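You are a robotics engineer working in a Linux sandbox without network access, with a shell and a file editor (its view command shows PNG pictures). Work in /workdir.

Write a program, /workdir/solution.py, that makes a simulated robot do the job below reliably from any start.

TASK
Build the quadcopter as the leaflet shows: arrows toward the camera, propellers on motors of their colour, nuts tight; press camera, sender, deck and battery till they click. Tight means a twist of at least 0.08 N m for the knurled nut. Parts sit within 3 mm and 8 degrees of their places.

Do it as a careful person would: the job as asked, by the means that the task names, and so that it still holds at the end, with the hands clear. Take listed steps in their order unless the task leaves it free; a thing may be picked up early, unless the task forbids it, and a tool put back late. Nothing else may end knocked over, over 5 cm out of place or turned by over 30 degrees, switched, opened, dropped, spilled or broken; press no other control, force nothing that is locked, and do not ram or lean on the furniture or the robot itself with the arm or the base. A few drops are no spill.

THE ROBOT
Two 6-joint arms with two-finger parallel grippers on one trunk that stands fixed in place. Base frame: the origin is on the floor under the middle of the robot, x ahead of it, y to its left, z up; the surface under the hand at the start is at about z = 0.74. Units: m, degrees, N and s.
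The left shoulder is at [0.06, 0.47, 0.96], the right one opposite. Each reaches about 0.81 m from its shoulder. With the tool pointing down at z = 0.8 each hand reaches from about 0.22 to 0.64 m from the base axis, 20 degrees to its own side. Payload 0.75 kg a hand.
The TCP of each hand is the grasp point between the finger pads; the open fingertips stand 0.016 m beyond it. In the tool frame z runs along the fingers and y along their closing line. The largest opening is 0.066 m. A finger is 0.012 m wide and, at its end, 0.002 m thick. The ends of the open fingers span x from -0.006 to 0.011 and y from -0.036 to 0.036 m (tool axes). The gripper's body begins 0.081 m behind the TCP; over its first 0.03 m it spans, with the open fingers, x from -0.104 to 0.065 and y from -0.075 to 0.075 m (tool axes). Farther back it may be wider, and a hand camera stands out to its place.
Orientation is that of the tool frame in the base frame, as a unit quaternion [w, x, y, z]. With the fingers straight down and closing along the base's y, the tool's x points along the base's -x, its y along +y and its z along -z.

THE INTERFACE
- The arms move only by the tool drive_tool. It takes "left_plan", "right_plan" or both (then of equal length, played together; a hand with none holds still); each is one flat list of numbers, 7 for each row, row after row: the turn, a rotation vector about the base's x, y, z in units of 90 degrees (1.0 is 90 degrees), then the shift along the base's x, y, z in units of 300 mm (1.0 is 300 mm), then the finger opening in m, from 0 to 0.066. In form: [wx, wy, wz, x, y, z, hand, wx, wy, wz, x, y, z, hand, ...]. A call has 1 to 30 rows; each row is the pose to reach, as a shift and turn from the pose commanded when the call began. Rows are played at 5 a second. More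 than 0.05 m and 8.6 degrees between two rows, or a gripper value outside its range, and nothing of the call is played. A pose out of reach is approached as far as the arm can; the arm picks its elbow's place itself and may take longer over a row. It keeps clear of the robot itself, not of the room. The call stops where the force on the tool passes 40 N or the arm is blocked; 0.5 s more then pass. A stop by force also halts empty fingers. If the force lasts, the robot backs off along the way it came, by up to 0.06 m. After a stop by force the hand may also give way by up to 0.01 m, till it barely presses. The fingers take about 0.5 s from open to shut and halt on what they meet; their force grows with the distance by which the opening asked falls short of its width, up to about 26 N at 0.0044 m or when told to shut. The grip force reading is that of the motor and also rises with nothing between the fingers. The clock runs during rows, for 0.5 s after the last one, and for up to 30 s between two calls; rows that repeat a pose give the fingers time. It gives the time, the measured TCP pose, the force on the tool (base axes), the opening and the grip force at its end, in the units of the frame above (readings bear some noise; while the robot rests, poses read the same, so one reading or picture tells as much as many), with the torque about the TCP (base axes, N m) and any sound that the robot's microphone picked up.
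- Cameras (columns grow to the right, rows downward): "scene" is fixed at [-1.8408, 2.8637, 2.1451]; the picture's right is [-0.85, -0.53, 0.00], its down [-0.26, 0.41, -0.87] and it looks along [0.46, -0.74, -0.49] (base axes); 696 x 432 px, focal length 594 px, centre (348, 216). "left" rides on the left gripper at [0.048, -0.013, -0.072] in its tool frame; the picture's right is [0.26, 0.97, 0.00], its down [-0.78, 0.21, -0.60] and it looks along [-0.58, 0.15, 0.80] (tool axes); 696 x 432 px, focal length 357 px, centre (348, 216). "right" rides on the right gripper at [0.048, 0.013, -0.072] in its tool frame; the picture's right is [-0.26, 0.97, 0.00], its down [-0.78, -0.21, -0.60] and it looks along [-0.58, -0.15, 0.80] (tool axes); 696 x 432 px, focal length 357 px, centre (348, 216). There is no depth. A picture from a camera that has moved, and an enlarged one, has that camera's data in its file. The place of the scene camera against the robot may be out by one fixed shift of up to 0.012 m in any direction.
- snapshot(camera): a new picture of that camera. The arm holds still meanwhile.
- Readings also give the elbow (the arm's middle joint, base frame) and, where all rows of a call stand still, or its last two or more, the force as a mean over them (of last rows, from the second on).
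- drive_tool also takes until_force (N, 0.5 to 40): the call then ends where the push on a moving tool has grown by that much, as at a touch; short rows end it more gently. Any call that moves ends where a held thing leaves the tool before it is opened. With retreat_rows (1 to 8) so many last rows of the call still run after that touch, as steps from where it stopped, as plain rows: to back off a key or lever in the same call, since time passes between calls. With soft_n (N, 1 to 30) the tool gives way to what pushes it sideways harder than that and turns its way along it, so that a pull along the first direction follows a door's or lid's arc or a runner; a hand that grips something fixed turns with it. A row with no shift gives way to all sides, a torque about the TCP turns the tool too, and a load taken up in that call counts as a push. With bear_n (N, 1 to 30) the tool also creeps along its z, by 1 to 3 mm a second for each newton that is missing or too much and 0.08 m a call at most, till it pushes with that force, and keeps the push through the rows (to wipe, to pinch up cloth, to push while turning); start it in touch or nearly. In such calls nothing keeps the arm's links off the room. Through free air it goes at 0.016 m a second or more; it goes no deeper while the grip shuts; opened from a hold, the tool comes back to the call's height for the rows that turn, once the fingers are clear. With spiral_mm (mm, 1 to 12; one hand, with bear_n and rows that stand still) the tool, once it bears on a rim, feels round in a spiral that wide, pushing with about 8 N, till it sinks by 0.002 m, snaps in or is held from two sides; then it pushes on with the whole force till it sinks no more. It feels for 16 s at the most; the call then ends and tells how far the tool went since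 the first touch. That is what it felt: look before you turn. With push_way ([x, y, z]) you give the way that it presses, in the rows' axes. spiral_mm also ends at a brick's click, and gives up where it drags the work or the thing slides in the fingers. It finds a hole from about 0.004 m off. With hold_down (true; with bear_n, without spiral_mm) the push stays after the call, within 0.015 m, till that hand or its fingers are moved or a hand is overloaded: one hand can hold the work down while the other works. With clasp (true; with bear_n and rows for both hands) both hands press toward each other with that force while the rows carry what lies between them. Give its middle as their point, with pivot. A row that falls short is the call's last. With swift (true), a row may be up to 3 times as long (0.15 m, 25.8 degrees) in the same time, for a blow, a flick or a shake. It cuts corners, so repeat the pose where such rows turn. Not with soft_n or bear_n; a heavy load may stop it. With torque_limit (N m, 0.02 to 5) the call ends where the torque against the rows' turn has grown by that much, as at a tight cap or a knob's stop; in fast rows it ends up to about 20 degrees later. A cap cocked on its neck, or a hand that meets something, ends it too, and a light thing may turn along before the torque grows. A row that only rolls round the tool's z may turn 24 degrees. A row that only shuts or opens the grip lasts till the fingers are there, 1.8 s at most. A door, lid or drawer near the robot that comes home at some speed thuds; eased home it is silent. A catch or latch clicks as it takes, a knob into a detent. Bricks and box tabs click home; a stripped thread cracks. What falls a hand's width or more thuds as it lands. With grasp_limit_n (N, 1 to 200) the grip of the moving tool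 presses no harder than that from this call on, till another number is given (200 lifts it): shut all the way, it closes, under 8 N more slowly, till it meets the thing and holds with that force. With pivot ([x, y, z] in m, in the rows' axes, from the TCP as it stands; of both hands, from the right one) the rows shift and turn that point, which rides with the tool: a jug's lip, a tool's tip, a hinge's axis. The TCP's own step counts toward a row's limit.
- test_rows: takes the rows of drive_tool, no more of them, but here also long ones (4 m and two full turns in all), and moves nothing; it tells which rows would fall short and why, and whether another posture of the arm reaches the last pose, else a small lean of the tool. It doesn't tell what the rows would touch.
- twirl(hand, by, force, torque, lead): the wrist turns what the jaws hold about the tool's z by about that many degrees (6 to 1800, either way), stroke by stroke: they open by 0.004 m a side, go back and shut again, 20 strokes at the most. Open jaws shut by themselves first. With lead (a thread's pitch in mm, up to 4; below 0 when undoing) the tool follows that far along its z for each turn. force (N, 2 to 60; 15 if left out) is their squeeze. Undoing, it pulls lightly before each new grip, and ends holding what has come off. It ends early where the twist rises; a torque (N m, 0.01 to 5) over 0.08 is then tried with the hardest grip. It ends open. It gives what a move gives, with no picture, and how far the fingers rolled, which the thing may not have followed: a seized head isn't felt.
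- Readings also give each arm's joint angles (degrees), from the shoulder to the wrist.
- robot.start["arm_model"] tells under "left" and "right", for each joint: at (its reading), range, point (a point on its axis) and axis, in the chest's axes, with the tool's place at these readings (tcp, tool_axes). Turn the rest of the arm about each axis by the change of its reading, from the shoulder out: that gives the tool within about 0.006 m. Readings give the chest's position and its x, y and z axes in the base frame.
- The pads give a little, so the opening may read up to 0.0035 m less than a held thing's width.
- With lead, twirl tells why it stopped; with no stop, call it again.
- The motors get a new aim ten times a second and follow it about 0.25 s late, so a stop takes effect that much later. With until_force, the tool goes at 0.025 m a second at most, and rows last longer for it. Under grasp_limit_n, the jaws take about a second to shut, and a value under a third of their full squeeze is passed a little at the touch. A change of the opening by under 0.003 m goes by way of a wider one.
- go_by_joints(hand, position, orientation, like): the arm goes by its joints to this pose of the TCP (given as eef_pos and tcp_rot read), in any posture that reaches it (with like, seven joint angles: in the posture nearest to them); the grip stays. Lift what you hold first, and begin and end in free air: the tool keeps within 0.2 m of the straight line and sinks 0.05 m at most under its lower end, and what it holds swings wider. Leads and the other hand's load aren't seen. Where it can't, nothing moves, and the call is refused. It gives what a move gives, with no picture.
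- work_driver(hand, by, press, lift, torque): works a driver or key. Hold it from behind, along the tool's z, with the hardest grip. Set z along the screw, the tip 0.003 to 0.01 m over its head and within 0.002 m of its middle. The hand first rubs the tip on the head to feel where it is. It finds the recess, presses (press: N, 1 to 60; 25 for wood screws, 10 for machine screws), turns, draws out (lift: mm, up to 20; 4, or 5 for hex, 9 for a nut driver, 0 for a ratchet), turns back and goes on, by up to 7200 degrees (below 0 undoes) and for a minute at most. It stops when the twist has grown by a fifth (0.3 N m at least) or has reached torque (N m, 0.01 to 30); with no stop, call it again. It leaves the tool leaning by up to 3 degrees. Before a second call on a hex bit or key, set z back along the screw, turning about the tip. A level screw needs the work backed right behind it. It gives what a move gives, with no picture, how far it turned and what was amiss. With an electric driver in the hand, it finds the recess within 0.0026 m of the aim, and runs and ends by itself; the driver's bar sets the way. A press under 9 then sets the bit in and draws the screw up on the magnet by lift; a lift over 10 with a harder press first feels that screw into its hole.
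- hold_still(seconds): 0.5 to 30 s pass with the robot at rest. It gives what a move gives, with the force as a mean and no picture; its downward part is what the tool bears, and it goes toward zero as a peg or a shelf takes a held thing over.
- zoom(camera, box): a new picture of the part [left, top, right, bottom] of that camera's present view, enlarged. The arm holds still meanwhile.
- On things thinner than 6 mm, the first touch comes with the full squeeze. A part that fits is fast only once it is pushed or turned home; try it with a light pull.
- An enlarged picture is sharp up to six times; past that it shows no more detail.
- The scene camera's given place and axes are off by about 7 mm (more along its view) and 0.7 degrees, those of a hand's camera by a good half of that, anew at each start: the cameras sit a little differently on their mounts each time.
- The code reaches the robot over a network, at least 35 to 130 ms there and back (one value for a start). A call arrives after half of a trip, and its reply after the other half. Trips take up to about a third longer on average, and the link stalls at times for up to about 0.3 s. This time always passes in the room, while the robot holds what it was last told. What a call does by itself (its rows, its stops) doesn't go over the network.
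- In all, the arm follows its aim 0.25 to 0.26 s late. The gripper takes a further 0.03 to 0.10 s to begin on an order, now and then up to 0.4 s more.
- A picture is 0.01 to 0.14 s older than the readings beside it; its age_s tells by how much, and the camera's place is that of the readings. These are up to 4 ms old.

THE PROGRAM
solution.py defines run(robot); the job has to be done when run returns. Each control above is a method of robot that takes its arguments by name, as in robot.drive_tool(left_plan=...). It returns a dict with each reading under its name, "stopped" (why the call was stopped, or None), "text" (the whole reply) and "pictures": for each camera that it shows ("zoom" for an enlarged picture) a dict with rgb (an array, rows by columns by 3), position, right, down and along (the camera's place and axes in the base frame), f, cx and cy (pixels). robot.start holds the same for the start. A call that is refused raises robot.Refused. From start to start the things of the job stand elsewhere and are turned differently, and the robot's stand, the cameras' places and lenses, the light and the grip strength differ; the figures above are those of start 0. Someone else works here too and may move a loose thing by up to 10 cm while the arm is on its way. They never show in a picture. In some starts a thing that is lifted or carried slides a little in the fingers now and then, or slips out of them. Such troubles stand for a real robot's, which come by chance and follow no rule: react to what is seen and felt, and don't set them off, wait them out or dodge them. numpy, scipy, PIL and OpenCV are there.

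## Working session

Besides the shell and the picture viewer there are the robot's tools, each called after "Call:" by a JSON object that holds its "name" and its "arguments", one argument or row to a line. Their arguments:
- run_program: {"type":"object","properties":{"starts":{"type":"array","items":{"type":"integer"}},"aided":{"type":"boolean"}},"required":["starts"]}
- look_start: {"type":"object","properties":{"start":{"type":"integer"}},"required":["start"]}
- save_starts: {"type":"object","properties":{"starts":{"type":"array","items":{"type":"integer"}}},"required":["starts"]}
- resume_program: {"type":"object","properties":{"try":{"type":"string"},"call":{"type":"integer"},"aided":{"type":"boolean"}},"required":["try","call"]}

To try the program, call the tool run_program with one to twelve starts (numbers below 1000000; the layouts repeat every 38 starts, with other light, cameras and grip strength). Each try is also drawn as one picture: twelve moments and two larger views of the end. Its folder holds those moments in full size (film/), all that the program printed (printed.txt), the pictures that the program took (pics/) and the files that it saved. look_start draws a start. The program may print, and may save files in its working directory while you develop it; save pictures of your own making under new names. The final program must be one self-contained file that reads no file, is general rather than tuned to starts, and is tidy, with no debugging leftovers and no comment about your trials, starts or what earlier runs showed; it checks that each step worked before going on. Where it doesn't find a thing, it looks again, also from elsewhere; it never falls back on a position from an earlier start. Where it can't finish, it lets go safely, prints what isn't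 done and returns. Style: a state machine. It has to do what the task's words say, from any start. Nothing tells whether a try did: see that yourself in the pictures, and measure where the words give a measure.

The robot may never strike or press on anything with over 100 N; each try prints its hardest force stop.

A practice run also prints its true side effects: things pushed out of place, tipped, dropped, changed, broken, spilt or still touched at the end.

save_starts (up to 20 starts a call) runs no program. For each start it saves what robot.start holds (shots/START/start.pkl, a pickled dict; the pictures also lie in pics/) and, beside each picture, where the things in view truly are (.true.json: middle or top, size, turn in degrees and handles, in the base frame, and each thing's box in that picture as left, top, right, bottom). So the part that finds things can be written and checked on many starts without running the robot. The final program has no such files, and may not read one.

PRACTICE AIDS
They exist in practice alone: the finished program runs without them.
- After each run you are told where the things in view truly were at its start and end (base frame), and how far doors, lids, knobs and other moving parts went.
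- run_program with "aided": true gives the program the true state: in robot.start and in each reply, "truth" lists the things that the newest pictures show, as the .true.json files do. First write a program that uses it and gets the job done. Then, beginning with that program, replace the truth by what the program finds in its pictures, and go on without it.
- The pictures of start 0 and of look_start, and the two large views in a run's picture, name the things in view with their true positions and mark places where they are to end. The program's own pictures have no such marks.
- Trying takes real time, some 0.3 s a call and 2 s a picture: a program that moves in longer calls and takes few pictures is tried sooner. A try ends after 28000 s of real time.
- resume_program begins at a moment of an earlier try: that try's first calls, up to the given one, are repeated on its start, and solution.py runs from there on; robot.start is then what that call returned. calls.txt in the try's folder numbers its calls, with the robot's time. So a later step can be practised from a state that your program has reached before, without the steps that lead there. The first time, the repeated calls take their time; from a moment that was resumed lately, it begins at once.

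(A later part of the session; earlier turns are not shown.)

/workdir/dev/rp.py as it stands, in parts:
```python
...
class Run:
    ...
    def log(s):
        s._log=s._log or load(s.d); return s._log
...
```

```bash
cd /workdir; cat src/k_job.py
```

```text
# ---------------------------------------------------------------------------- the job

State = enum.Enum('State', 'START SURVEY CALIBRATE CHOOSE SEARCH APPROACH GRASP DRAG CARRY SET_DOWN '
                           'ALIGN INSERT PRESS RELEASE INSPECT STRAIGHTEN SCREW TIGHTEN '
                           'RECOVER CHECK FINISH DONE')

SURVEY_POSES = ((0, 230, -22), (0, 420, -20), (-5, 530, -5), (-20, 540, 0), (-22, 430, -20),
                (-35, 270, -22), (-55, 380, -20), (-40, 480, -15), (-35, 610, 20), (-48, 580, 10),
                (-62, 500, -10))
MOST_MOVES, MOST_SURVEYS, MOST_SWINGS, ENOUGH_EDGES = 30, 3, 6, 55
TIGHT, WRIST_FRICTION, STROKE = 0.08, 0.04, 332


class Job:
    """The state machine. Each state is the method of its name and returns the next state."""

    def __init__(self, robot):
        self.robot, self.room = robot, Room()
        self.hands = [Hand(robot, hand, self.room) for hand in HANDS]
        self.planner = Planner(self.room, self.hands)
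        self.calibration = Calibration(self.hands)
        self.steps = leaflet(FRAMES[0])
        self.hand, self.move, self.lost, self.views = self.hands[0], None, None, []
        self.looked, self.moves, self.surveys, self.blind, self.swung = None, 0, 0, 0, []

    def run(self):
        state = State.START
        while state is not State.DONE and self.moves < MOST_MOVES + 10:
            try:
                state = getattr(self, state.name.lower())()
            except (Trouble, self.robot.Refused) as trouble:
                print(f'{state.name}: {trouble}')
                self.note_failure(state)
                state = State.RECOVER
        left = [step.kind.name for step in self.steps if not step.done]
        print('Not done: ' + ', '.join(left) if left else 'The quadcopter is built.')

    # ---- helpers

    def use(self, hand):
        """Makes one hand the working one, with the other out of its way."""
        self.hand = hand
        for other in self.hands:
            if other is not hand:
                other.park()
        return hand

    def nearest_hand(self, point):
        return min(self.hands, key=lambda hand: (not hand.load, norm(point - SHOULDER[hand.hand])))

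    def lose(self, thing):
        self.lost = thing
        if thing in self.room.parts:
            self.room.parts.remove(thing)

    def finished(self, step):
        step.done = True
        self.moves, self.surveys, self.planner.failures = 0, 0, []

    def fitted(self, part, step):
        step.part = part
        self.room.mount(part, step.seat)
        if step.kind is not NUT:
            self.finished(step)

    def clicked(self):
        return bool(self.move and self.move.step and self.move.step.kind.clicks) and 'snap' in self.hand.sounds

    def loose_nut(self):
        return next((step for step in self.steps if step.part and not step.done), None)

    def crooked_blade(self):
        return next((blade for blade in self.room.blades()
                     if abs(yaw_of(blade.seat)) > 4 and self.swung.count(blade) < MOST_SWINGS), None)

    def note_failure(self, state):
        self.moves += 1
        if state in (State.APPROACH, State.GRASP):
            self.planner.failures.append(self.move.start @ self.move.grasp.T)
        elif state in (State.INSERT, State.PRESS) and self.hand.tries > 1:
            self.planner.failures.append(self.move.goal @ self.move.grasp.T)

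    # ---- looking closely

    def showing(self, view):
        """How many of the frame's edge samples should show past the fingers and other things."""
        frame = self.room.frame
        return Outline(frame.shape, frame.T, view, self.room.around(frame)).weight.sum()

    def see(self, thing, views, reach, cov=None, least=0.22):
        """Corrects a thing's pose from close views, the newest first. Gives the quality, 0 if it isn't there."""
        kind, T = thing.kind, thing.T
        if cov is None:
            T, cov = self.room.expected(thing, reach, views[0])
        turns = [0]
        if reach > 6 and (kind.period or abs(T[2, 2]) < 0.9):
            turns += [-1, 1, -2, 2, -3, 3] if thing is self.room.frame else [-3, 3]
        fit = locate(thing.shape, [nudged(T, [0, 0, k * reach / 7.5, 0, 0, 0]) for k in turns], views, cov,
                     reach, self.room.around(thing))
        if reach > 4 and len(views) == 1:
            least = max(least, 0.25, kind.quality)
        if fit.quality < least or fit.support < 12 or kind is NUT and agreement(NUT.shape, [fit.T], views)[0] < 0.6:
            return 0
        if not kind.period:
            fit.T[:3, :3] = swing(T[:3, 2], fit.T[:3, 2]) @ T[:3, :3]
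        self.room.put(thing, fit.T)
        return fit.quality

    def must_see(self, thing, views, reach):
        if not (self.see(thing, views, reach) or self.see(thing, views[:1], 2.5 * reach)):
            self.lose(thing)
            raise Trouble(f'the {thing.kind.name} is not where it was')

    def see_load(self, view, cov=None):
        """Corrects how the load sits in the fingers. Unless it has slid, its distance is kept."""
        hand, load, before = self.hand, self.hand.load, self.hand.load.T
        sight, steady = unit(load.middle - view.eye), spread(0.7, 1, 1, 1)
        steady[3:, 3:] -= 0.998 * np.outer(sight, sight)
        quality = self.see(load, [view], 3, steady if cov is None else cov)
        slid = cov is None and norm(difference(load.T, before) / [3, 3, 3, 1, 1, 1]) > 1
        if slid or quality < 0.35:
            self.see(load, [view], 10, spread(8, 8, 4, 3), quality + (-0.02 if slid else 0.08))
        hand.hold = inv(hand.tool) @ load.T

    def see_blades(self, view):
        """Corrects how the mounted propellers are turned, from a view that has just shown the frame."""
        for blade in self.room.blades():
            T = inv(self.room.frame.T) @ true_turn(blade.shape, blade.T, view, self.room.around(blade))
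            self.room.mount(blade, pose(blade.seat[:3, 3], rz(wrapped(2 * yaw_of(T)) / 2)))

    def see_assembly(self, reach):
        view = self.hand.look()
        self.must_see(self.room.frame, [view], reach)
        self.see_blades(view)
        return view

    def sits(self, part, seat, view):
        """Whether a part is seen in its seat. Along the line of sight a picture tells less."""
        misfit = min((difference(T, self.room.frame.T @ seat) for T in part.T @ part.kind.symmetries), key=norm)
        sight = unit(part.middle - view.eye)
        return (norm(misfit[:3]) < 7 and norm(np.cross(misfit[3:], sight)) < 2
                and abs(misfit[3:] @ sight) < (2.8 if np.ptp(part.shape.corners[:, 0]) > 30 else 5))

    def adopt(self, part, view):
        """Takes a part as fitted if it is seen in an open seat and doesn't have to click."""
        for step in self.steps:
            if step.kind is part.kind and not (step.part or step.kind.clicks) and self.sits(part, step.seat, view):
                self.fitted(part, step)
                return True
        return False

    def misfit(self, view):
        """The turn and shift from the load to its seat, as far as a view shows them."""
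        frame = self.room.frame
        self.see_load(view)
        if self.showing(view) > ENOUGH_EDGES:
            self.blind = 0 if self.see(frame, [view], 3) or self.see(frame, [view], 7) else self.blind + 1
        if self.blind > 3:
            raise Trouble('the frame is not where it was')
        return difference(frame.T @ self.move.step.seat, self.hand.load.T)

    def over_goal(self, height):
        """The tool's pose with its load so high over its goal."""
        goal = self.room.frame.T @ self.move.step.seat if self.move.step else self.move.goal
        return raised(goal @ inv(self.hand.hold), height)

    def calibrate_on(self, view):
        """Keeps a view from afar, and learns from it if it shows the frame."""
        frame = self.room.frame
        self.views.append(view)
        fit, kind = find_frame(view, spread(3, 10, 50, 10))
        if frame and (fit.quality < 0.3 or kind is not frame.kind):
            fit = locate(frame.shape, [frame.T], [view], spread(2, 3, 10, 5), 15)
        if fit.quality > 0.3:
            if not frame:
                self.room.frame, self.steps = Thing(kind.shape, fit.T, kind), leaflet(kind)
            self.calibration.add(view, fit)
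            self.room.frame.T = self.calibration.place

    def take_stock(self, views):
        """Finds the frame again, and missing parts. True if nothing is lost any more."""
        room, frame, before = self.room, self.room.frame, self.room.frame.T
        for T in (before, likeliest_place(frame, views)):
            room.put(frame, T)
            near = sorted(views, key=self.showing, reverse=True)[:3]
            if near and self.showing(near[0]) > ENOUGH_EDGES and self.see(frame, near, 8):
                room.put(frame, on_table(frame.T))
                self.lost = None if self.lost is frame else self.lost
                break
        else:
            room.put(frame, before)
        missing = self.lost and self.lost is not frame and room.missing(self.lost.kind)
        room.find_parts(views)
        if missing and room.missing(self.lost.kind) < missing:
            self.lost = None
        return not self.lost

    # ---- looking around

    def start(self):
        for hand in self.hands:
            picture = self.robot.start['pictures'][hand.hand]
            hand.mount, hand.gain = find_mount(hand.hand, picture), white_balance([picture['rgb']])
            hand.follow([hand.rest], opening=OPEN)
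            hand.jump(hand.rest)
        return State.SURVEY

    def survey(self):
        """Sweeps both hands over the table, each time a little differently."""
        first = not self.room.trays
        self.views, self.surveys = [], self.surveys + 1
        if self.surveys > MOST_SURVEYS:
            self.moves = max(self.moves, MOST_MOVES)
            return State.FINISH
        aside = (0, 1, -1)[(self.surveys - first) % 3]
        for hand in self.hands:
            self.use(hand)
            for azimuth, radius, pitch in SURVEY_POSES:
                R = rz((azimuth + 7 * aside) * SIDE[hand.hand])
                T = pose(SHOULDER[hand.hand] + R @ [radius, 0, 30], R @ ry(180 - pitch) @ rz(40 * aside))
                if first:
                    hand.follow([T], free=False)
                    self.calibrate_on(hand.look())
                else:
                    self.views.append(hand.look_from(T))
        if first:
            return State.CALIBRATE if self.room.frame else State.SURVEY
        self.take_stock(self.views)
        if self.lost is self.room.frame:
            return State.SURVEY
        self.lost = None
        return State.CHOOSE

    def calibrate(self):
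        """Views the frame from all round to find the joints' offsets, then maps the table."""
        for hand in self.hands[::-1]:
            for T in self.use(hand).viewpoints(self.room.frame.T[:3, 3], 280, 6):
                self.calibrate_on(hand.look_from(T))
        for view in self.views:
            view.move(forward(view.arm.hand, view.q + view.arm.offsets))
        self.room.survey(self.views)
        self.room.find_parts(self.views)
        return State.SURVEY if any(map(self.room.missing, KIT)) else State.CHOOSE

    def search(self):
        """Looks round the place where a thing was lost."""
        point = np.r_[self.lost.middle[:2], TABLE]
        hand = self.use(self.nearest_hand(point))
        views = [hand.look_from(T) for T in hand.viewpoints(point, 250, 4)]
        return State.CHOOSE if self.take_stock(views) else State.SURVEY

    def choose(self):
        steps = [step for step in self.steps if not step.done]
        self.views, self.moves = [], self.moves + 1
        if self.moves > MOST_MOVES:
            return State.FINISH
        if self.lost:
            return State.SEARCH
        if self.crooked_blade() and not self.hand.load:
            return State.STRAIGHTEN
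        if self.loose_nut() and not self.hand.load:
            return State.SCREW
        if not steps:
            return State.CHECK
        if not self.room.loose(steps[0].kind):
            return State.SURVEY
        self.move = self.planner.plan(steps)
        if self.move:
            self.take_over()
            return State.CARRY if self.hand.load else State.APPROACH
        print(f'There is no way to fit the {steps[0].kind.name} as things lie.')
        hand = self.use(self.nearest_hand(self.room.frame.middle))
        thing = hand.load or self.room.loose(steps[0].kind)[0]
        if hand.load:
            hand.let_go()
        self.lose(thing)
        return State.SEARCH

    def take_over(self):
        """Takes on the planned move's hand and its choice among the thing's like-looking poses."""
        self.room.put(self.move.thing, self.move.start)
        if self.use(self.move.hand).load:
            self.hand.hold = inv(self.hand.tool) @ self.move.start

    # ---- picking up

    def approach(self):
        """Goes over the thing and looks whether it is still there, with room round it."""
        hand, move, thing, kind = self.hand, self.move, self.move.thing, self.move.thing.kind
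        hand.travel(hand.above(move.start @ move.grasp.T @ pose(-25 * UP), 20), OPEN)
        self.views = [hand.look()]
        self.room.see_trays(self.views[0])
        self.must_see(thing, self.views, 14)
        frame = self.room.frame
        if 0 < norm(frame.middle - thing.middle) < 190 and self.showing(self.views[0]) > 3 * ENOUGH_EDGES:
            self.must_see(frame, self.views, 5)
        if kind.twins:
            thing.T = true_twin(kind, thing.T, self.views)
        if kind is NUT and abs(thing.T[2, 2]) > 0.9:
            thing.T = true_side(thing.T, self.views)
        if self.adopt(thing, self.views[0]):
            return State.CHOOSE
        tool, heights = thing.T @ move.grasp.T, self.room.heights(self.room.with_riders(thing))
        gap = self.planner.finger_room(tool[None], move.grasp.width, heights)[1][0]
        if norm(difference(thing.T, move.start)) > 12 or not hand.reaches(tool, 21):
            return State.CHOOSE
        if gap < min(move.start_gap, 8) and self.looked is not thing:
            self.looked = thing
            return State.CHOOSE
        self.move = move._replace(start_gap=gap or move.start_gap)
        return State.GRASP

    def grasp(self):
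        """Goes down round the thing under the camera's eye, and shuts the fingers."""
        hand, thing, grasp = self.hand, self.move.thing, self.move.grasp
        hand.line(raised(thing.T @ grasp.T, 16), 20, opening=grasp.width + 14)
        self.views.insert(0, hand.look())
        self.must_see(thing, self.views, 5)
        if self.move.start_gap < FINGER_ROOM[0][0]:
            hand.settle(raised(thing.T @ grasp.T, 13), opening=grasp.width + self.move.start_gap)
        for _ in range(3):
            hand.settle(thing.T @ grasp.T)
            self.must_see(thing, [hand.look()], 3)
            if norm((thing.T @ grasp.T - hand.tool)[:3, 3]) < 3:
                break
        else:
            raise Trouble(f'the fingers did not get round the {thing.kind.name}')
        hold = inv(hand.tool) @ thing.T
        hand.grip(0)
        if self.move.dragged:
            return State.DRAG
        if not -4 < hand.width - grasp.width < 1.5:
            raise Trouble(f'the fingers shut to {hand.width:.1f} mm on the {thing.kind.name}')
        hold[1, 3] = inv(grasp.T)[1, 3]
        hand.load, hand.hold, hand.held_width, hand.tries = thing, hold, grasp.width, 0
        self.room.put(thing, hand.tool @ hold)
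        hand.withdraw(22)
        self.see_load(hand.look(), spread(1.5, 3, 1, 0.5))
        return State.CARRY

    def drag(self):
        hand, move = self.hand, self.move
        hand.line(move.goal @ inv(move.start) @ hand.tool, 6, free=False)
        self.room.put(move.thing, move.goal)
        hand.grip(move.grasp.width + move.goal_gap)
        hand.withdraw()
        self.lose(move.thing)
        return State.SEARCH

    def carry(self):
        hand, step = self.hand, self.move.step
        hand.travel(hand.above(self.over_goal(0), 14 + (step.kind.entry if step else 8)))
        return State.ALIGN if step else State.SET_DOWN

    def set_down(self):
        hand = self.hand
        self.see_load(hand.look())
        hand.line(self.over_goal(6), 8, free=False)
        hand.line(self.over_goal(0), 3, free=False)
        hand.bear(2, apply(hand.tool, TIP))
        return State.RELEASE

    # ---- fitting

    def align(self):
        """Brings the part just over its pins or its pocket. If it hides the frame, peeks past it."""
        hand, frame, entry = self.hand, self.room.frame, self.move.step.kind.entry
        hand.sounds, hand.tries, self.blind = '', hand.tries + 1, 0
        view = hand.look()
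        self.see_load(view)
        if self.showing(view) < ENOUGH_EDGES or not self.see(frame, [view], 12):
            aside = hand.above(shifted(hand.tool, 35 * unit(hand.tool[:3, 0] * [1, 1, 0])), 15)
            self.must_see(frame, [hand.look_from(aside)], 12)
            view = hand.look_from(hand.above(self.over_goal(0), entry + 10))
        misfit = self.misfit(view)
        if norm(misfit[:5]) > 6 or -misfit[5] > entry + 24:
            hand.line(self.over_goal(entry + 10), 10)
            self.misfit(hand.look())
        hand.line(self.over_goal(entry + 2), 8)
        return State.INSERT

    def insert(self):
        """Bears lightly and slides by what the camera shows till the part sinks and comes to rest.
        Where it stands on a pin or a wall, taps all round that place."""
        hand, kind = self.hand, self.move.step.kind
        stuck, push, lowest = 0, 3.5, np.inf
        for _ in range(32):
            view = hand.look()
            misfit = self.misfit(view)
            height, off, touches = -misfit[5], norm(misfit[3:5]), hand.force[2] > 3.8
            sinks, lowest = height < lowest - 0.9, min(height, lowest)
            stuck = 0 if sinks else stuck + touches
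            push = np.clip(push + 0.4 * max(4.5 - hand.force[2], -2) * (touches or not sinks), 2.5, 8)
            home = height < (kind.slides if stuck > 1 else 1.9 if touches else 0.4) and off < 2.2
            if kind is NUT:
                home &= norm(np.cross(misfit[3:], unit(hand.load.middle - view.eye))) < 1.1 + 0.2 * stuck
            if home or self.clicked():
                return State.PRESS if kind.clicks else State.RELEASE
            if off > 6 or norm(misfit[:2]) > 9 or stuck > 5 or height < -4:
                break
            slide = np.r_[misfit[2] * (kind.period > 0), (1 if touches else 0.7) * misfit[3:5]]
            threaded = 4 < height < kind.entry - 4.5
            if threaded and sinks and kind not in PROPELLERS.values():
                hand.line(raised(hand.tool, max(-0.5 - height, -18)), 5, free=False)
            elif touches and not sinks:
                radius = (0.7, 1.2, 0.5, 1.6, 0.9)[stuck - 1]
                ring = [np.r_[0, radius * rz(60 * k + 30 * stuck)[:2, 0]] for k in range(6)]
                hand.tap(push, hand.load.T[:3, 3], slide + np.array(ring + [np.zeros(3)]))
            else:
                hand.bear(push + threaded, hand.load.T[:3, 3], slide)
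        raise Trouble(f'the {kind.name} does not go in')

    def press(self):
        """Presses ever harder till the part clicks."""
        hand, forces = self.hand, [27, 21, 15, 10, 6]
        while not self.clicked():
            if not forces:
                raise Trouble(f'the {hand.load.kind.name} does not click')
            hand.bear(forces.pop(), hand.load.T[:3, 3], rows=2)
        return State.RELEASE

    def release(self):
        hand, move = self.hand, self.move
        self.room.put(move.thing, self.over_goal(0) @ hand.hold)
        if self.clicked():
            self.fitted(move.thing, move.step)
        hand.load, hand.sounds = None, ''
        hand.bear(1, apply(hand.tool, TIP))
        hand.grip(move.grasp.width + min(move.goal_gap, 8))
        hand.withdraw(35)
        return State.INSPECT

    def inspect(self):
        """Looks whether the thing has stayed where it was put."""
        thing, step = self.move.thing, self.move.step
        self.hand.grip(OPEN)
        view = self.see_assembly(5) if step else self.hand.look()
        if thing.seat is None:
            self.must_see(thing, [view], 5)
            if step and not self.adopt(thing, view):
                raise Trouble(f'the {thing.kind.name} does not sit in its place')
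        return State.CHOOSE

    def straighten(self):
        """Swings a propeller back toward its place, with one blade loose between the fingers."""
        blade = self.crooked_blade()
        self.swung.append(blade)
        move = self.planner.straightening(blade)
        if not move:
            return State.CHOOSE
        hand, grasp = self.use(move.hand), move.grasp
        hand.travel(hand.above(blade.T @ grasp.T, 25), OPEN)
        self.see_assembly(10)
        hand.line(raised(blade.T @ grasp.T, 12), 8, opening=grasp.width + move.start_gap)
        hand.settle(blade.T @ grasp.T)
        self.see_assembly(4)
        hand.grip(grasp.width + 1.5)
        for _ in range(3):
            self.room.mount(blade, blade.seat @ pose(R=rz(np.clip(-yaw_of(blade.seat), -SWING / 3, SWING / 3))))
            hand.settle(blade.T @ grasp.T, 3)
        hand.grip(grasp.width + move.goal_gap)
        hand.withdraw(35)
        hand.grip(OPEN)
        self.see_assembly(5)
        for step in self.steps:
            step.done &= step.kind is not NUT or norm((step.seat - blade.seat)[:2, 3]) > 1
        return State.CHOOSE

    # ---- screwing

    def on_nut(self, nut, aside=0.0):
        """The tool's pose at the start of a stroke, with the nut so far from the wrist's axis."""
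        T = pose(nut.T[:3, 3] + (TIP[2] + 4) * UP, ry(180))
        return T @ pose(R=rz(-STROKE / 2 - self.hand.joints_for(T)[5])) @ pose(-aside * rz(35)[:, 0])

    def take_nut(self, nut, aside):
        hand = self.hand
        hand.roll(-STROKE / 2, 30)
        self.must_see(self.room.frame, [hand.look()], 4)
        if norm((self.on_nut(nut, aside) - hand.tool)[:3, 3] * [1, 1, 0.5]) > 1.1:
            hand.settle(self.on_nut(nut, aside))

    def turn_nut(self, nut, angle, **options):
        hand, start = self.hand, self.hand.q[5]
        hand.roll(hand.aim[5] + angle, 0, **options)
        if not 12 < hand.width < 18:
            raise Trouble('the fingers lost the nut')
        nut.seat = raised(nut.seat, max(THREAD * (start - hand.q[5]) / 360, NUT_TIGHT - nut.seat[2, 3]))

    def screw(self):
        """Runs a nut down in long strokes till it is nearly on the propeller."""
        step = self.loose_nut()
        nut, hand = step.part, self.use(self.nearest_hand(step.part.middle))
        hand.travel(hand.above(self.on_nut(nut), 25), OPEN)
        if not self.see(nut, [self.see_assembly(10)], 5):
            step.part = None
            self.lose(nut)
            raise Trouble('the nut has come off')
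        if self.crooked_blade():
            return State.STRAIGHTEN
        self.room.mount(nut, nut.seat)
        hand.line(self.on_nut(nut), 6, opening=30)
        for _ in range(8):
            left = 360 * (nut.seat[2, 3] - NUT_TIGHT - 0.3) / THREAD
            if left < 30 or hand.stopped:
                break
            self.take_nut(nut, 0)
            self.turn_nut(nut, min(left, STROKE), torque_limit=0.06)
        return State.TIGHTEN

    def tighten(self):
        """Turns on by small steps, with the nut well within the pads, till the wrist feels it is tight."""
        hand, step = self.hand, self.loose_nut()
        for spare in (0.04, 0.03, 0.015, 0):
            self.take_nut(step.part, 2)
            twists = [0]
            for _ in range(13):
                self.turn_nut(step.part, 7)
                twists.append(hand.twist())
                if np.mean(twists[-2:]) > TIGHT + WRIST_FRICTION + spare:
                    step.seat = step.part.seat = pose([*step.seat[:2, 3], NUT_TIGHT])
                    self.finished(step)
                    hand.grip(30)
                    hand.withdraw(35)
                    return State.CHOOSE
        raise Trouble('the nut does not get tight')

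    # ---- ending

    def recover(self):
        """Gets the working hand back into free air."""
        if self.hand.load and self.clicked():
            return State.RELEASE
        for hand in self.hands:
            if hand.dropped:
                self.lose(hand.load)
                hand.load = None
        hand = self.hand
        if not hand.load:
            hand.grip(hand.width + 8)
        if hand.pressed or hand.clearances([hand.tool], hand.obstacles())[0] < 12:
            hand.withdraw(15)
        return State.CHOOSE

    def check(self):
        """Looks the propellers and nuts over from both sides."""
        frame, views = self.room.frame, []
        for hand in self.hands:
            views += [hand.look_from(T) for T in self.use(hand).viewpoints(frame.middle, 230, 2)]
        verdicts = {step: [] for step in self.steps if step.seat[2, 3] >= MOTOR_TOP and not step.kind.clicks}
        for view in views:
            if self.see(frame, [view], 8):
                self.see_blades(view)
                for step, verdict in verdicts.items():
                    if self.see(step.part, [view], 3):
                        verdict.append(self.sits(step.part, step.seat, view))
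        if self.crooked_blade():
            return State.CHOOSE
        for step, verdict in verdicts.items():
            step.done = any(verdict) or not verdict
        self.moves = MOST_MOVES
        return State.FINISH

    def finish(self):
        """Sets down what is still held and takes the hands away."""
        for hand in self.hands:
            if hand.load:
                self.hand, self.move = hand, self.planner.dropping(hand.load)
                if self.move and self.moves < MOST_MOVES + 5:
                    self.take_over()
                    self.carry()
                hand.let_go()
        for hand in self.hands:
            hand.park()
        return State.DONE


def run(robot):
    Job(robot).run()
```

```bash
cd /workdir; cat src/e_arm.py src/j_hand.py src/g_calib.py
```

```text
# ---------------------------------------------------------------------------- one arm

COMPLIANCE = np.array([0.12, 0.141, 0.107, 0.7, 0.45, 0.7])


class Trouble(Exception):
    """Something didn't go as planned."""


class Arm:
    """Drives one arm by its joints, against their sag, friction and zero offsets."""

    def __init__(self, robot, hand):
        self.robot, self.hand = robot, hand
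        self.offsets, self.mount, self.gain = np.zeros(6), nominal_mount(hand), np.ones(3)
        self.bias = np.zeros(6)
        self.opening, self.sounds, self.aim_known = OPEN, '', False
        self.read(robot.start)
        self.aim = self.q.copy()

    def read(self, reply):
        hand = self.hand
        q = np.array(reply[hand + '_joint angles'])[[0, 1, 3, 4, 5, 6]] * JOINT_SIGN[hand]
        place = forward(hand, q)[:3, 3]
        J = jacobian(hand, q, place)[3:]
        miss = 1e3 * np.array(reply[hand + '_eef_pos']) - place
        self.q = q + J.T @ np.linalg.solve(J @ J.T + 12 * np.eye(3), miss)
        self.width = 1e3 * reply[hand + '_width']
        self.force = np.array(reply[hand + '_contact_force'])
        self.torque = np.array(reply[hand + '_wrist_torque'])
        self.stopped = reply['stopped'] or ''
        self.sounds += str(reply.get('heard') or '')

    @property
    def tool(self):
        return forward(self.hand, self.q + self.offsets)

    @property
    def pressed(self):
        return norm(self.force) > 10

    def joints_for(self, T):
        return inverse(self.hand, T) - self.offsets

    def reaches(self, T, bend=24.0):
        """Whether a pose, or each of a stack, is within reach with room to spare."""
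        q = self.joints_for(T)
        return ((q > JOINT_LOW) & (q < JOINT_HIGH)).all(-1) & (q[..., 2] > bend)

    def aim_for(self, q, step):
        """The aim that brings the joints to q by this step."""
        sag, band = slack(self.hand, q)
        return q - sag - self.bias + band * np.clip(step / [0.1, 0.15, 0.4, 0.2, 0.2, 0.4], -1, 1)

    def play(self, aims, openings=None, **options):
        """Plays joint aims as rows; False if the call was stopped."""
        openings = [self.opening] * len(aims) if openings is None else openings
        for first in range(0, len(aims), 30):
            start, rows = forward(self.hand, self.aim), []
            for aim, opening in list(zip(aims, openings))[first:first + 30]:
                step = difference(forward(self.hand, aim), start)
                rows += [*step[:3] / 90, *step[3:] / 300, min(opening, OPEN) / 1e3]
                self.aim, self.opening = aim, opening
            self.read(self.robot.drive_tool(**{self.hand + '_plan': [float(v) for v in rows]},
                                            **options))
            if self.stopped:
                self.aim, self.aim_known = self.aim_for(self.q, np.zeros(6)), False
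                return False
        return True

    def steps(self, a, b, least=1):
        """Aims from a to b, each within one row's reach of the last."""
        for count in itertools.count(least):
            aims = np.linspace(a, b, count + 1)
            poses = [forward(self.hand, aim) for aim in aims]
            gaps = np.array([difference(*pair) for pair in zip(poses, poses[1:])]).reshape(-1, 2, 3)
            if (np.linalg.norm(gaps, axis=2) < [8.2, 47]).all() and np.abs(b - a).max() < 20 * count:
                return list(aims[1:])

    def follow(self, poses, pace=40.0, opening=None, free=True):
        """Goes through tool poses at pace mm a row. A free move also teaches the joints' bias."""
        aims, last = [self.aim], self.q
        for q in self.joints_for(np.array(poses)):
            if not (np.abs(q) < 174).all():
                raise Trouble('a pose is out of reach')
            shift = norm(forward(self.hand, q)[:3, 3] - forward(self.hand, last)[:3, 3])
            aims += self.steps(aims[-1], self.aim_for(q, q - last), 1 + int(shift / pace))
            last = q
        if not self.play(aims[1:], None if opening is None else [opening] * len(aims)):
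            raise Trouble(self.stopped)
        if norm(poses[-1][:3, 3] - self.tool[:3, 3]) > 9 and self.pressed:
            raise Trouble('something is in the way of the hand')
        if free:
            self.bias = self.bias + (0.3 if shift < 30 else 0.1) * np.clip(self.q - last, -0.6, 0.6)

    def line(self, T, pace=40.0, **options):
        start = self.tool
        way = difference(T, start)
        count = 1 + int(norm(way[3:]) / 25)
        self.follow([nudged(start, way * (k + 1) / count) for k in range(count)], pace, **options)

    def settle(self, T, pace=8.0, **options):
        """Goes straight to a pose and corrects what is left."""
        for _ in range(3):
            self.line(T, pace, **options)
            if not 0.9 < norm(difference(T, self.tool)[3:]) < 8:
                break

    def roll(self, angle, opening, **options):
        """Sets the fingers, then turns the last joint alone to an angle."""
        aims = np.linspace(self.aim, [*self.aim[:5], angle], 2 + int(abs(angle - self.aim[5]) / 23))
        aims = list(aims[int(opening == self.opening):])
        self.play(aims, [opening] * len(aims), **options)

    def twist(self):
        """The torque against a rising last joint."""
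        return -self.torque @ self.tool[:3, 2]

    def bearing(self, force, point, slide, before=np.zeros(3)):
        """The aim that presses a point straight down from here, while the wrist alone turns it
        by slide[0] degrees and shifts it by slide[1:], coming from the slide before."""
        J = jacobian(self.hand, self.q + self.offsets, point)
        wrist = np.linalg.solve(J[2:5, 3:].T @ J[2:5, 3:] + 0.03 * np.eye(3), J[2:5, 3:].T)
        aim = self.aim_for(self.q + np.r_[0, 0, 0, wrist @ slide],
                           np.r_[0, 0.15 * force, 0, wrist @ (slide - before)])
        return aim - force * np.degrees(J[5]) / 1e3 * COMPLIANCE

    def bear(self, force, point, slide=np.zeros(3), rows=1):
        if not self.play(self.steps(self.aim, self.bearing(force, point, slide), rows)):
            raise Trouble(self.stopped)

    def tap(self, force, point, slides):
        """Eases a point, slides it and presses it down again, once for each slide."""
        aims = [self.bearing(push, point, slide, before)
                for before, slide in zip([np.zeros(3), *slides], slides)
                for push in (-0.4, -0.4, force, force)]
        if not self.play(aims):
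            raise Trouble(self.stopped)

    def jump(self, T):
        """Goes to a pose in free air by the robot's own joint move, which also resets the aim."""
        q = self.joints_for(T)
        self.bias = np.zeros(6)
        aim = self.aim_for(q, q - self.q)
        T = forward(self.hand, aim)
        turned = np.roll(Rotation.from_matrix(T[:3, :3]).as_quat(), 1)
        self.read(self.robot.go_by_joints(hand=self.hand, position=(T[:3, 3] / 1e3).tolist(),
                                          orientation=turned.tolist()))
        self.aim, self.aim_known = aim, not self.stopped

    def look(self):
        reply = self.robot.snapshot(camera=self.hand)
        self.sounds += str(reply.get('heard') or '')
        view = View(reply['pictures'][self.hand], self.gain, self.mount, self.tool,
                    Shape(finger_solids(self.width, 0.8)))
        view.arm, view.q = self, self.q
        return view

    def grip(self, opening):
        self.play([self.aim], [opening])
# ---------------------------------------------------------------------------- a hand in the room

class Hand(Arm):
    """An arm that finds its way through the room and knows what it holds, and how."""

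    def __init__(self, robot, hand, room):
        super().__init__(robot, hand)
        self.room, self.load, self.hold, self.held_width = room, None, None, 0.0
        self.tries = 0
        self.rest = pose([300, 470 * SIDE[hand], 1020], ry(180))

    @property
    def dropped(self):
        return self.load is not None and (
            'left the tool' in self.stopped or self.width < 0.6 * self.held_width)

    def play(self, aims, openings=None, **options):
        done = super().play(aims, openings, **options)
        if self.load:
            self.room.put(self.load, self.tool @ self.hold)
        if self.dropped:
            raise Trouble(f'the {self.load.kind.name} slipped out of the fingers')
        return done

    def clearances(self, tools, heights, margin=10):
        """How far the gripper and its load stay above everything, at each of some poses."""
        width = round(self.width) if self.load else OPEN
        points = np.concatenate(gripper_points(width, width))[::2]
        if self.load:
            points = np.r_[points, apply(self.hold, self.room.points_of(self.load))]
        return heights.clearance(apply_all(np.array(tools), points), margin)

    def obstacles(self):
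        return self.room.heights(self.room.with_riders(self.load) if self.load else ())

    def within_reach(self, T, inward=0.0):
        """A pose drawn toward the shoulder by so much, or as far as it takes to reach it."""
        toward = unit((SHOULDER[self.hand] - T[:3, 3]) * [1, 1, 0])
        poses = np.array([shifted(T, toward * (inward + more)) for more in range(0, 90, 3)])
        return poses[(self.joints_for(poses)[:, 2] > 22).argmax()]

    def above(self, T, least):
        """The lowest free pose that is at least so high over T."""
        poses = [raised(T, least + more) for more in range(0, 80, 5)]
        free = self.clearances(poses, self.obstacles(), 6) > 7
        return self.within_reach(poses[free.argmax()])

    def travel(self, T, opening=None):
        """Goes to a pose in free air by the lowest way that clears everything."""
        if not self.aim_known:
            self.jump(self.within_reach(raised(self.tool, 15)))
        heights, ends, best = self.obstacles(), (self.tool, T), (-np.inf, [T])
        first, last = np.minimum(self.clearances(ends, heights) - 3, 16)
        low = min(end[2, 3] for end in ends)
        for lift, inward in sorted(itertools.product(range(0, 300, 12), (0, 50, 130)), key=sum):
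            turns = [self.within_reach(raised(end, max(0, low + lift - end[2, 3])), inward) for end in ends]
            q = self.joints_for(np.array([ends[0], *turns, T]))
            if not np.isfinite(q).all():
                continue
            spare = min(self.clearances([forward(self.hand, between + self.offsets) for between in
                                         np.linspace(a, b, 3 + int(norm((b - a) * [2, 2, 2, 1, 1, 0.5]) / 4))],
                                        heights).min() - wanted
                        for a, b, wanted in zip(q, q[1:], (first, 16, last)))
            if spare > best[0]:
                best = spare, [way for way, end in zip(turns, ends) if norm(way - end) > 3] + [T]
            if spare >= 0:
                break
        self.follow(best[1], 15 if self.load is self.room.frame else 40, opening, free=False)

    def withdraw(self, height=45.0):
        self.line(self.above(self.tool, height), 12, free=self.load is not self.room.frame)

    def let_go(self):
        """Lowers the load on to whatever is under it and leaves it there."""
        self.line(raised(self.tool, -self.clearances([self.tool], self.obstacles(), 0)[0]), 6, free=False)
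        self.load = None
        self.grip(self.width + 8)
        self.withdraw()

    def park(self):
        if norm(self.tool - self.rest) > 25:
            self.travel(self.rest, None if self.load else OPEN)

    def viewpoints(self, point, distance, count):
        """Free poses that show a point from different sides and with different rolls of the wrist."""
        angles = np.array(list(itertools.product(range(-180, 180, 10), range(-35, 41, 5))))
        sight = self.mount[:3, 3] + distance * unit([-0.54, 0.14 * SIDE[self.hand], 0.83])
        poses = np.array([pose(point, rz(yaw) @ ry(180 - pitch)) for yaw, pitch in angles]) @ pose(-sight)
        good = self.reaches(poses) & (self.clearances(poses, self.obstacles(), 20) > 40)
        good &= poses[:, 0, 3] - 100 * poses[:, 0, 2] > 240
        rolls = self.joints_for(poses)[:, 5]
        for k, roll in enumerate(np.linspace(-125, 125, count) * (1 if self.q[5] < 0 else -1)):
            if good.any():
                misfit = np.abs(rolls - roll) + 1.5 * np.abs(angles[:, 1] - (-30, 10)[k % 2])
                best = np.where(good, misfit, np.inf).argmin()
                good &= np.abs(angles - angles[best]).sum(1) > 20
                yield poses[best]

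    def look_from(self, T):
        self.travel(T, None if self.load else OPEN)
        return self.look()
# ---------------------------------------------------------------------------- calibration

class Calibration:
    """Finds the joints' zero offsets that make all sightings of the frame agree."""

    STIFFNESS = np.r_[np.tile([1.0, 1, 1, 2.5, 2.5, 2.5], 2) ** -2, np.full(3, 1e-6)]

    def __init__(self, arms):
        self.arms, self.sightings, self.place, self.trusts = arms, [], None, []

    def add(self, view, fit):
        if self.place is None:
            self.place = on_table(fit.T)
        weight = np.linalg.cholesky(np.linalg.inv(4 * fit.cov + spread(0.15, 0.15, 0.35, 0.35))).T
        self.sightings.append((view.arm, view.q, inv(view.tool) @ fit.T, weight))
        for tolerance in (1e3, 1e3, 30, 10, 5, 5):
            self.improve(tolerance)

    def improve(self, tolerance):
        """One robust least-squares step on the offsets and the frame's place."""
        H, self.trusts = np.diag(self.STIFFNESS), []
        pull = -self.STIFFNESS * np.r_[self.arms[0].offsets, self.arms[1].offsets, 0, 0, 0]
        for arm, q, seen, weight in self.sightings:
            T, first = forward(arm.hand, q + arm.offsets) @ seen, 6 * self.arms.index(arm)
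            J = np.zeros((6, 15))
            J[:, first:first + 6] = jacobian(arm.hand, q + arm.offsets, T[:3, 3])
            J[2:5, 12:] = -np.eye(3)
            J, miss = weight @ J, weight @ difference(self.place, T)
            self.trusts.append(1 / (1 + miss @ miss / tolerance ** 2))
            H, pull = H + self.trusts[-1] * J.T @ J, pull + self.trusts[-1] * J.T @ miss
        step = np.linalg.solve(H, pull)
        for arm, change in zip(self.arms, step[:12].reshape(2, 6)):
            arm.offsets = arm.offsets + change
        self.place = nudged(self.place, np.r_[0, 0, step[12:], 0])
```

```bash
cd /workdir; grep -n "def find_mount" -A48 src/f_find.py; grep -n "^class View" -A50 src/d_vision.py
```

```text
228:def find_mount(hand, views):
229-    """The camera's true pose in the tool frame. In the mean of many views only the open fingers stay sharp."""
230-    fingers = Shape(finger_solids(OPEN, 0, 40, True) + finger_solids(OPEN, -0.01))
231-    picture = dict(views[0].lens, rgb=sum(np.float32(view.rgb) for view in views) / len(views))
232-    view, cov = View(picture, 1, nominal_mount(hand), pose()), spread(0.3, 0.3, 4, 4)
233-    guesses = sweep(fingers, [pose(view.T[:3, 2] * depth) for depth in range(-12, 13, 4)], view, cov, 12)
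234-    fits = [refine(fingers, T, [view], pose(), cov, rounds=((14, 7, 3), (6, 3, 1.5), (3, 1.2, 0.8)))
235-            for _, T, _ in guesses]
236-    return inv(max(fits, key=lambda fit: fit.quality).T) @ view.T
49:class View:
50-    """A hand camera's picture with that camera's pose (x right, y down, z along the view)."""
51-
52-    def __init__(self, picture, gain, mount, tool, fingers=None):
53-        self.lens = {key: picture[key] for key in ('f', 'cx', 'cy')}
54-        self.f, self.centre = picture['f'], np.array([picture['cx'], picture['cy']]) - 0.5
55-        self.rgb = cv2.convertScaleAbs(
56-            cv2.GaussianBlur(picture['rgb'] * np.float32(gain), (0, 0), 0.7))
57-        self.size = np.array(self.rgb.shape[1::-1])
58-        self.mount, self.fingers = mount, fingers
59-        self.move(tool)
60-
61-    def move(self, tool):
62-        self.tool, self.T = tool, tool @ self.mount
63-        self.eye = self.T[:3, 3]
64-
65-    def project(self, points):
66-        local = (np.asarray(points, float) - self.eye) @ self.T[:3, :3]
67-        depth = np.maximum(local[..., 2], 1e-3)
68-        return self.centre + self.f * local[..., :2] / depth[..., None], depth
69-
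70-    def rays(self, pixels):
71-        flat = (np.asarray(pixels, float) - self.centre) / self.f
72-        return flat @ self.T[:3, :2].T + self.T[:3, 2]
73-
74-    def on_plane(self, pixels, z):
75-        rays = self.rays(pixels)
76-        return self.eye + rays * (z - self.eye[2]) / np.minimum(rays[..., 2:], -1e-3)
77-
78-    def inside(self, pixels, margin=4):
79-        return ((pixels > margin) & (pixels < self.size - 1 - margin)).all(-1)
80-
81-    def clear(self, points):
82-        """Which points are in the picture and not behind the fingers."""
83-        pixels, depth = self.project(points)
84-        free = self.inside(pixels)
85-        if self.fingers:
86-            free[free] = self.fingers.cast(self.tool, self.eye, self.rays(pixels[free]))[0] > depth[free]
87-        return free
88-
89-    def at(self, pixels):
90-        """The colours of the nearest pixels."""
91-        whole = np.clip(np.rint(pixels), 0, self.size - 1).astype(np.int32)
92-        return self.rgb.reshape(-1, 3)[whole[..., 1] * self.size[0] + whole[..., 0]]
93-
94-
95-# ---------------------------------------------------------------------------- fitting shapes
96-
97-def edge_worth(inner, outer, step, inner_colour, outer_colour):
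98-    """How much a colour step looks like the edge between an inner and an outer material."""
99-    size = np.sqrt((step ** 2).sum(-1))
```

```bash
cd /workdir/dev; cat ed.py; cat seg.py | head -40; python seg.py 025_start42 44-56 | cut -c1-260 | head -40
```

```text
def sub(f,a,b,n=1):
    import glob
    p=glob.glob(f'/workdir/src/{f}*.py')[0]; s=open(p).read(); assert s.count(a)==n,(f,a[:50],s.count(a)); open(p,'w').write(s.replace(a,b))
def fn(f,name,new):
    """replace a def (method or function) by new text"""
    import glob,re
    p=glob.glob(f'/workdir/src/{f}*.py')[0]; L=open(p).read().split('\n'); I=[i for i,l in enumerate(L) if re.match(rf'\s*(def|class) {name}\b',l)]; assert len(I)==1,(name,I)
    i=I[0]; ind=len(L[i])-len(L[i].lstrip()); j=i+1
    while j<len(L) and (not L[j].strip() or len(L[j])-len(L[j].lstrip())>ind): j+=1
    while not L[j-1].strip(): j-=1
    open(p,'w').write('\n'.join(L[:i]+(new.strip('\n').split('\n') if new else [])+L[j+(not new)*(1+(ind==0)):]))
"""seg.py run a-b: raw trace between calls"""
import sys,re
L=open(f'/workdir/runs/{sys.argv[1]}/out.txt').read().split('\n')
for s in sys.argv[2:]:
  a,b=map(int,s.split('-')); n=0; k=0
  for l in L:
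    m=re.match(r'(?:#|     )(\d+) ',l)
    if m: n=int(m[1])
    if a<=n<=b and k<60: k+=1; print(re.sub(r' +',' ',l)[:170])
 45 frame q0.59 s394 [-1.1 -0.9 -0.7 -0.7 -0.3 -1. ]
 47 frame q0.63 s586 [-0.1 -0.3 -0.2 0.1 1.7 0. ]
#50 calibrate 72s
CALIBRATE: something is in the way of the hand
#53 recover 79s
#55 choose 80s
#55 survey 80s
```

```bash
cd /workdir/dev; cat rp.py | head -50; cat dbg.py
```

```text
"""replay helpers. CLI: rp.py run cols size n[:name]... -> /tmp/m.png (name: crop round that fit; '-' no overlay)"""
from dv import *
KINDS={k.name:k for k in [*KIT,FRAMES[0]]}
class Run:
    def __init__(s,d):
        s.d=d if d[0]=='/' else '/workdir/runs/'+d; s.V={}; s.fits=[]; s.mis=[]
        with open(s.d+'/fits.pkl','rb') as f:
            while True:
                try: e=pickle.load(f)
                except Exception: break
                if 'view' in e: s.V[e['view']]=e
                elif 'fit' in e: s.fits.append(e)
                else: s.mis.append(e)
        s._log=None; s.kinds=dict(KINDS)
        f=[f for f in s.fits if f['fit']=='frame' and f['q']>0.3]
        if f: f=f[0]; s.kinds['frame']=max(FRAMES,key=lambda k:refine(k.shape,f['T'],[s.view(f['views'][0])],f['T'],f['cov'],rounds=((3,1,1),)).quality)
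    @property
    def log(s):
        s._log=s._log or load(s.d); return s._log
    def view(s,n):
        e=s.V[n]; rgb=cv2.imread(glob.glob(f'{s.d}/img/{n:04d}_*.jpg')[0])[...,::-1].copy()
        v=View(dict(rgb=rgb,f=e['f'],cx=348,cy=216),e['gain'],e['mount'],e['tool'],Shape(finger_solids(e['width'],0.8))); v.n=n; v.hand=e['hand']; v.q=e['q']; v.width=e['width']; return v
    def others(s,f): return [(s.kinds[a].shape,T) for a,T in f['others']]
    def at(s,n,name=None): return [f for f in s.fits if f['views'][0]==n and (not name or name in f['fit'])]
    def state(s,n): return pickle.load(open(max(f for f in glob.glob(s.d+'/state*.pkl') if int(f[-8:-4])<=n),'rb'))
    def show(s,n,name=None,size=400,overlay=True):
        v=s.view(n); fs=list({f['fit']:f for f in s.at(n,name)}.values()); k=3 if name else 2
        im=cv2.resize(v.rgb[...,::-1],None,fx=k,fy=k,interpolation=cv2.INTER_CUBIC); allp=[]
        for f in fs:
            sh=s.kinds[f['fit']].shape; o=Outline(sh,f['T'],v,s.others(f),most=2000); allp.append(v.project(apply(f['T'],sh.corners))[0]*k)
            if len(o.points)<2 or not overlay: continue
            o.measure(f['T'],3); m,w,_=o.residuals(f['T'],0.8); P=(o.place(f['T'])[0]+0.5)*k-0.5
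            for p,ww in zip(P,w/o.weight): cv2.circle(im,(int(p[0]*16),int(p[1]*16)),12 if name else 22,(255,255,0) if ww>0.3 else (255,0,255),-1,cv2.LINE_AA,4)
        if name:
            P=np.concatenate(allp); c=(P.min(0)+P.max(0))/2; z=max(P.max(0)-P.min(0))*1.3+60
            im=cv2.warpAffine(im,np.array([[size/z,0,size/2-c[0]*size/z],[0,size/z,size/2-c[1]*size/z]]),(size,size),flags=cv2.INTER_AREA)
        else: im=cv2.resize(im,(size,size*432//696),interpolation=cv2.INTER_AREA)
        return label(im,f"{n} {s.V[n]['tag']} "+' '.join(f"{f['fit'][:5]} {f['q']:.2f}/{f['support']:.0f}" for f in fs))
if __name__=='__main__':
    r=Run(sys.argv[1]); ims=[]
    for a in sys.argv[4:]:
        n,_,name=a.strip('-').partition(':'); ims.append(r.show(max(k for k in r.V if k<=int(n) and (not name or r.at(k,name))),name,int(sys.argv[3]),a[-1]!='-'))
    sheet(ims,int(sys.argv[2]))
import sys,time,pickle,traceback
sys.path.insert(0,'/workdir/dev')
from rec import Rec
np.set_printoptions(precision=1,suppress=True,linewidth=170)
def run(robot):
    robot=Rec(robot); real=sys.stdout; sys.stdout=open('out.txt','w',buffering=1); t0=time.time(); fits=open('fits.pkl','wb'); job=Job(robot); cur=[None]; G=globals()
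    def wrap(name):
        f=getattr(Job,name)
        def g(s):
            robot.tag=name; m=s.move
            if name=='approach' or name=='carry' and cur[0]=='choose':
                print(f"MOVE {m.thing.kind.name} {m.hand.hand} cost {m.cost:.1f} tilt",*[round(180-tilt_of(T@m.grasp.T)) for T in(m.start,m.goal)],'gaps',m.start_gap,m.goal_gap,'from',m.start[:3,3],'to',m.goal[:3,3],'seat' if m.step else 'drag' if m.dragged else 'spot')
            if name=='choose': pickle.dump(dict(n=robot._n,ground=s.room.ground[::4,::4],bare=s.room.bare[::4,::4],edge=s.room.edge,F=s.room.frame.T,trays=[t.T for t in s.room.trays],parts=[(t.kind.name,t.T,t.seat) for t in s.room.parts],done=[x.done for x in s.steps],arms={h.hand:(h.offsets,h.mount,h.gain) for h in s.hands}),open(f'state{robot._n:04d}.pkl','wb'))
            print(f'#{robot._n} {name} {time.time()-t0:.0f}s'); cur[0]=name
            r=f(s)
            if name=='tighten': print('   NOTE twist',*TW,s.hand.sounds); TW.clear()
            if name in('insert','press'): print('   sounds',s.hand.sounds,'F',s.hand.force,'tq',s.hand.torque.round(2).tolist())
            if name=='calibrate': print('   offsets',*[h.offsets for h in s.hands],np.array(s.calibration.trusts),'missing',[k.name for k in KIT if s.room.missing(k)])
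            return r
        setattr(Job,name,g)
    for st in State:
        if st.name!='DONE': wrap(st.name.lower())
    look=Arm.look
    def look2(s):
        v=look(s); v.n=robot._n-1; v.width=s.width; pickle.dump(dict(view=v.n,hand=s.hand,tool=v.tool,q=s.q,mount=s.mount,gain=s.gain,width=s.width,f=v.f,tag=cur[0]),fits); return v
    Arm.look=look2
    loc=G['locate']; names={k.shape:k.name for k in [*KIT,*FRAMES]}
    def locate2(shape,guesses,views,cov,reach,others=(),**kw):
        f=loc(shape,guesses,views,cov,reach,others,**kw); names[job.room.frame.shape]='frame'; nm=names.get(shape)
        if reach==2: return f
        pickle.dump(dict(fit=nm,views=[v.n for v in views],T=f.T,guess=guesses[0],cov=cov,reach=reach,q=f.quality,support=f.support,others=[(names.get(a),T) for a,T in others if a in names],tag=cur[0]),fits); fits.flush()
        print(f'     {views[0].n} {nm} q{f.quality:.2f} s{f.support:.0f}',difference(f.T,guesses[0])); return f
    G['locate']=locate2
    mf=Job.misfit
    def misfit2(s,*a):
        m=mf(s,*a); print('   MISFIT',s.hand.load.kind.name,m,'F',s.hand.force,s.hand.sounds); pickle.dump(dict(misfit=m,kind=s.hand.load.kind.name,n=robot._n-1,tool=s.hand.tool,hand=s.hand.hand,tag=cur[0],hold=s.hand.hold),fits); return m
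    Job.misfit=misfit2
    tw=Arm.twist
    TW=[]
    def tw2(s): t=tw(s); TW.append(f'{100*t:.0f}'+f'(w{s.width:.1f})'*int(abs(s.width-14.8)>.5)); return t
    sb=Job.see_blades
    def sb2(s,v):
        sb(s,v)
        if s.room.blades(): print('   blades',*[f'{yaw_of(b.seat):.1f}' for b in s.room.blades()])
    Job.see_blades=sb2
    Arm.twist=tw2
    if 'PATCH' in G: PATCH(job,robot)
    try: job.run()
    except Exception: traceback.print_exc(file=sys.stdout); print('CRASH',file=real)
    print('left',sum(not s.done for s in job.steps),f'{time.time()-t0:.0f}s cpu {time.process_time():.0f}',file=real)
```

```bash
cd /workdir/dev; cat > /tmp/x.py <<'E'
from rp import *
np.set_printoptions(precision=1,suppress=True,linewidth=170)
r=Run('025_start42')
for n in range(46,56):
    e=r.log[n]; 
    if n==46: print(e.keys(), e['reply'].keys() if 'reply' in e else '')
    R=e.get('reply',e)
    for h in ('right',):
        if h+'_eef_pos' in R: print(n,e.get('name'),h,np.array(R[h+'_eef_pos'])*1e3,R[h+'_contact_force'],R[h+'_joint angles'],R['stopped'])
E
cp /tmp/x.py t_x.py; python t_x.py | cut -c1-400 | head -20; head -12 ../runs/025_start42/printed.txt | cut -c1-300
```

```text
dict_keys(['n', 'name', 'kw', 'r', 'wall', 'tag']) 
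left 2 2823s cpu 195
```

```bash
cd /workdir/dev; sed -i "s/e.get('reply',e)/e['r']/" t_x.py; python t_x.py | cut -c1-400 | head -20; python rp.py 025_start42 3 500 47- 49- 51- 53- 55- 57-
```

```text
dict_keys(['n', 'name', 'kw', 'r', 'wall', 'tag']) 
46 drive_tool right [447.  -28.6 989.7] [-7.2, -7.4, -3.1] [50.1, 43.9, 0.0, 36.4, -3.9, 88.0, 4.5] None
48 drive_tool right [293.9 -19.7 987.9] [5.1, 9.8, 1.2] [64.2, 39.9, 0.0, 43.7, -4.3, 104.7, 4.8] None
50 drive_tool right [581.5 -86.3 917.4] [-8.4, -4.1, -0.9] [30.7, 52.9, 0.0, 37.1, 20.1, 69.8, 129.3] None
52 drive_tool right [440.7 -18.2 858.8] [6.3, 8.6, -0.8] [54.5, 54.7, 0.0, 41.5, -13.9, 80.7, 77.9] None
53 drive_tool right [441.  -18.6 859. ] [6.2, 8.7, -1.2] [54.5, 54.6, 0.0, 41.5, -14.0, 80.8, 77.9] None
54 drive_tool right [441.2 -18.3 877. ] [1.5, 1.5, -2.6] [54.5, 54.0, 0.0, 39.4, -14.0, 83.3, 77.2] None
55 drive_tool right [ 308.9 -475.4 1020.7] [3.5, 0.8, 1.3] [2.2, -21.6, 0.0, 119.4, -4.3, 80.4, 5.0] None
```

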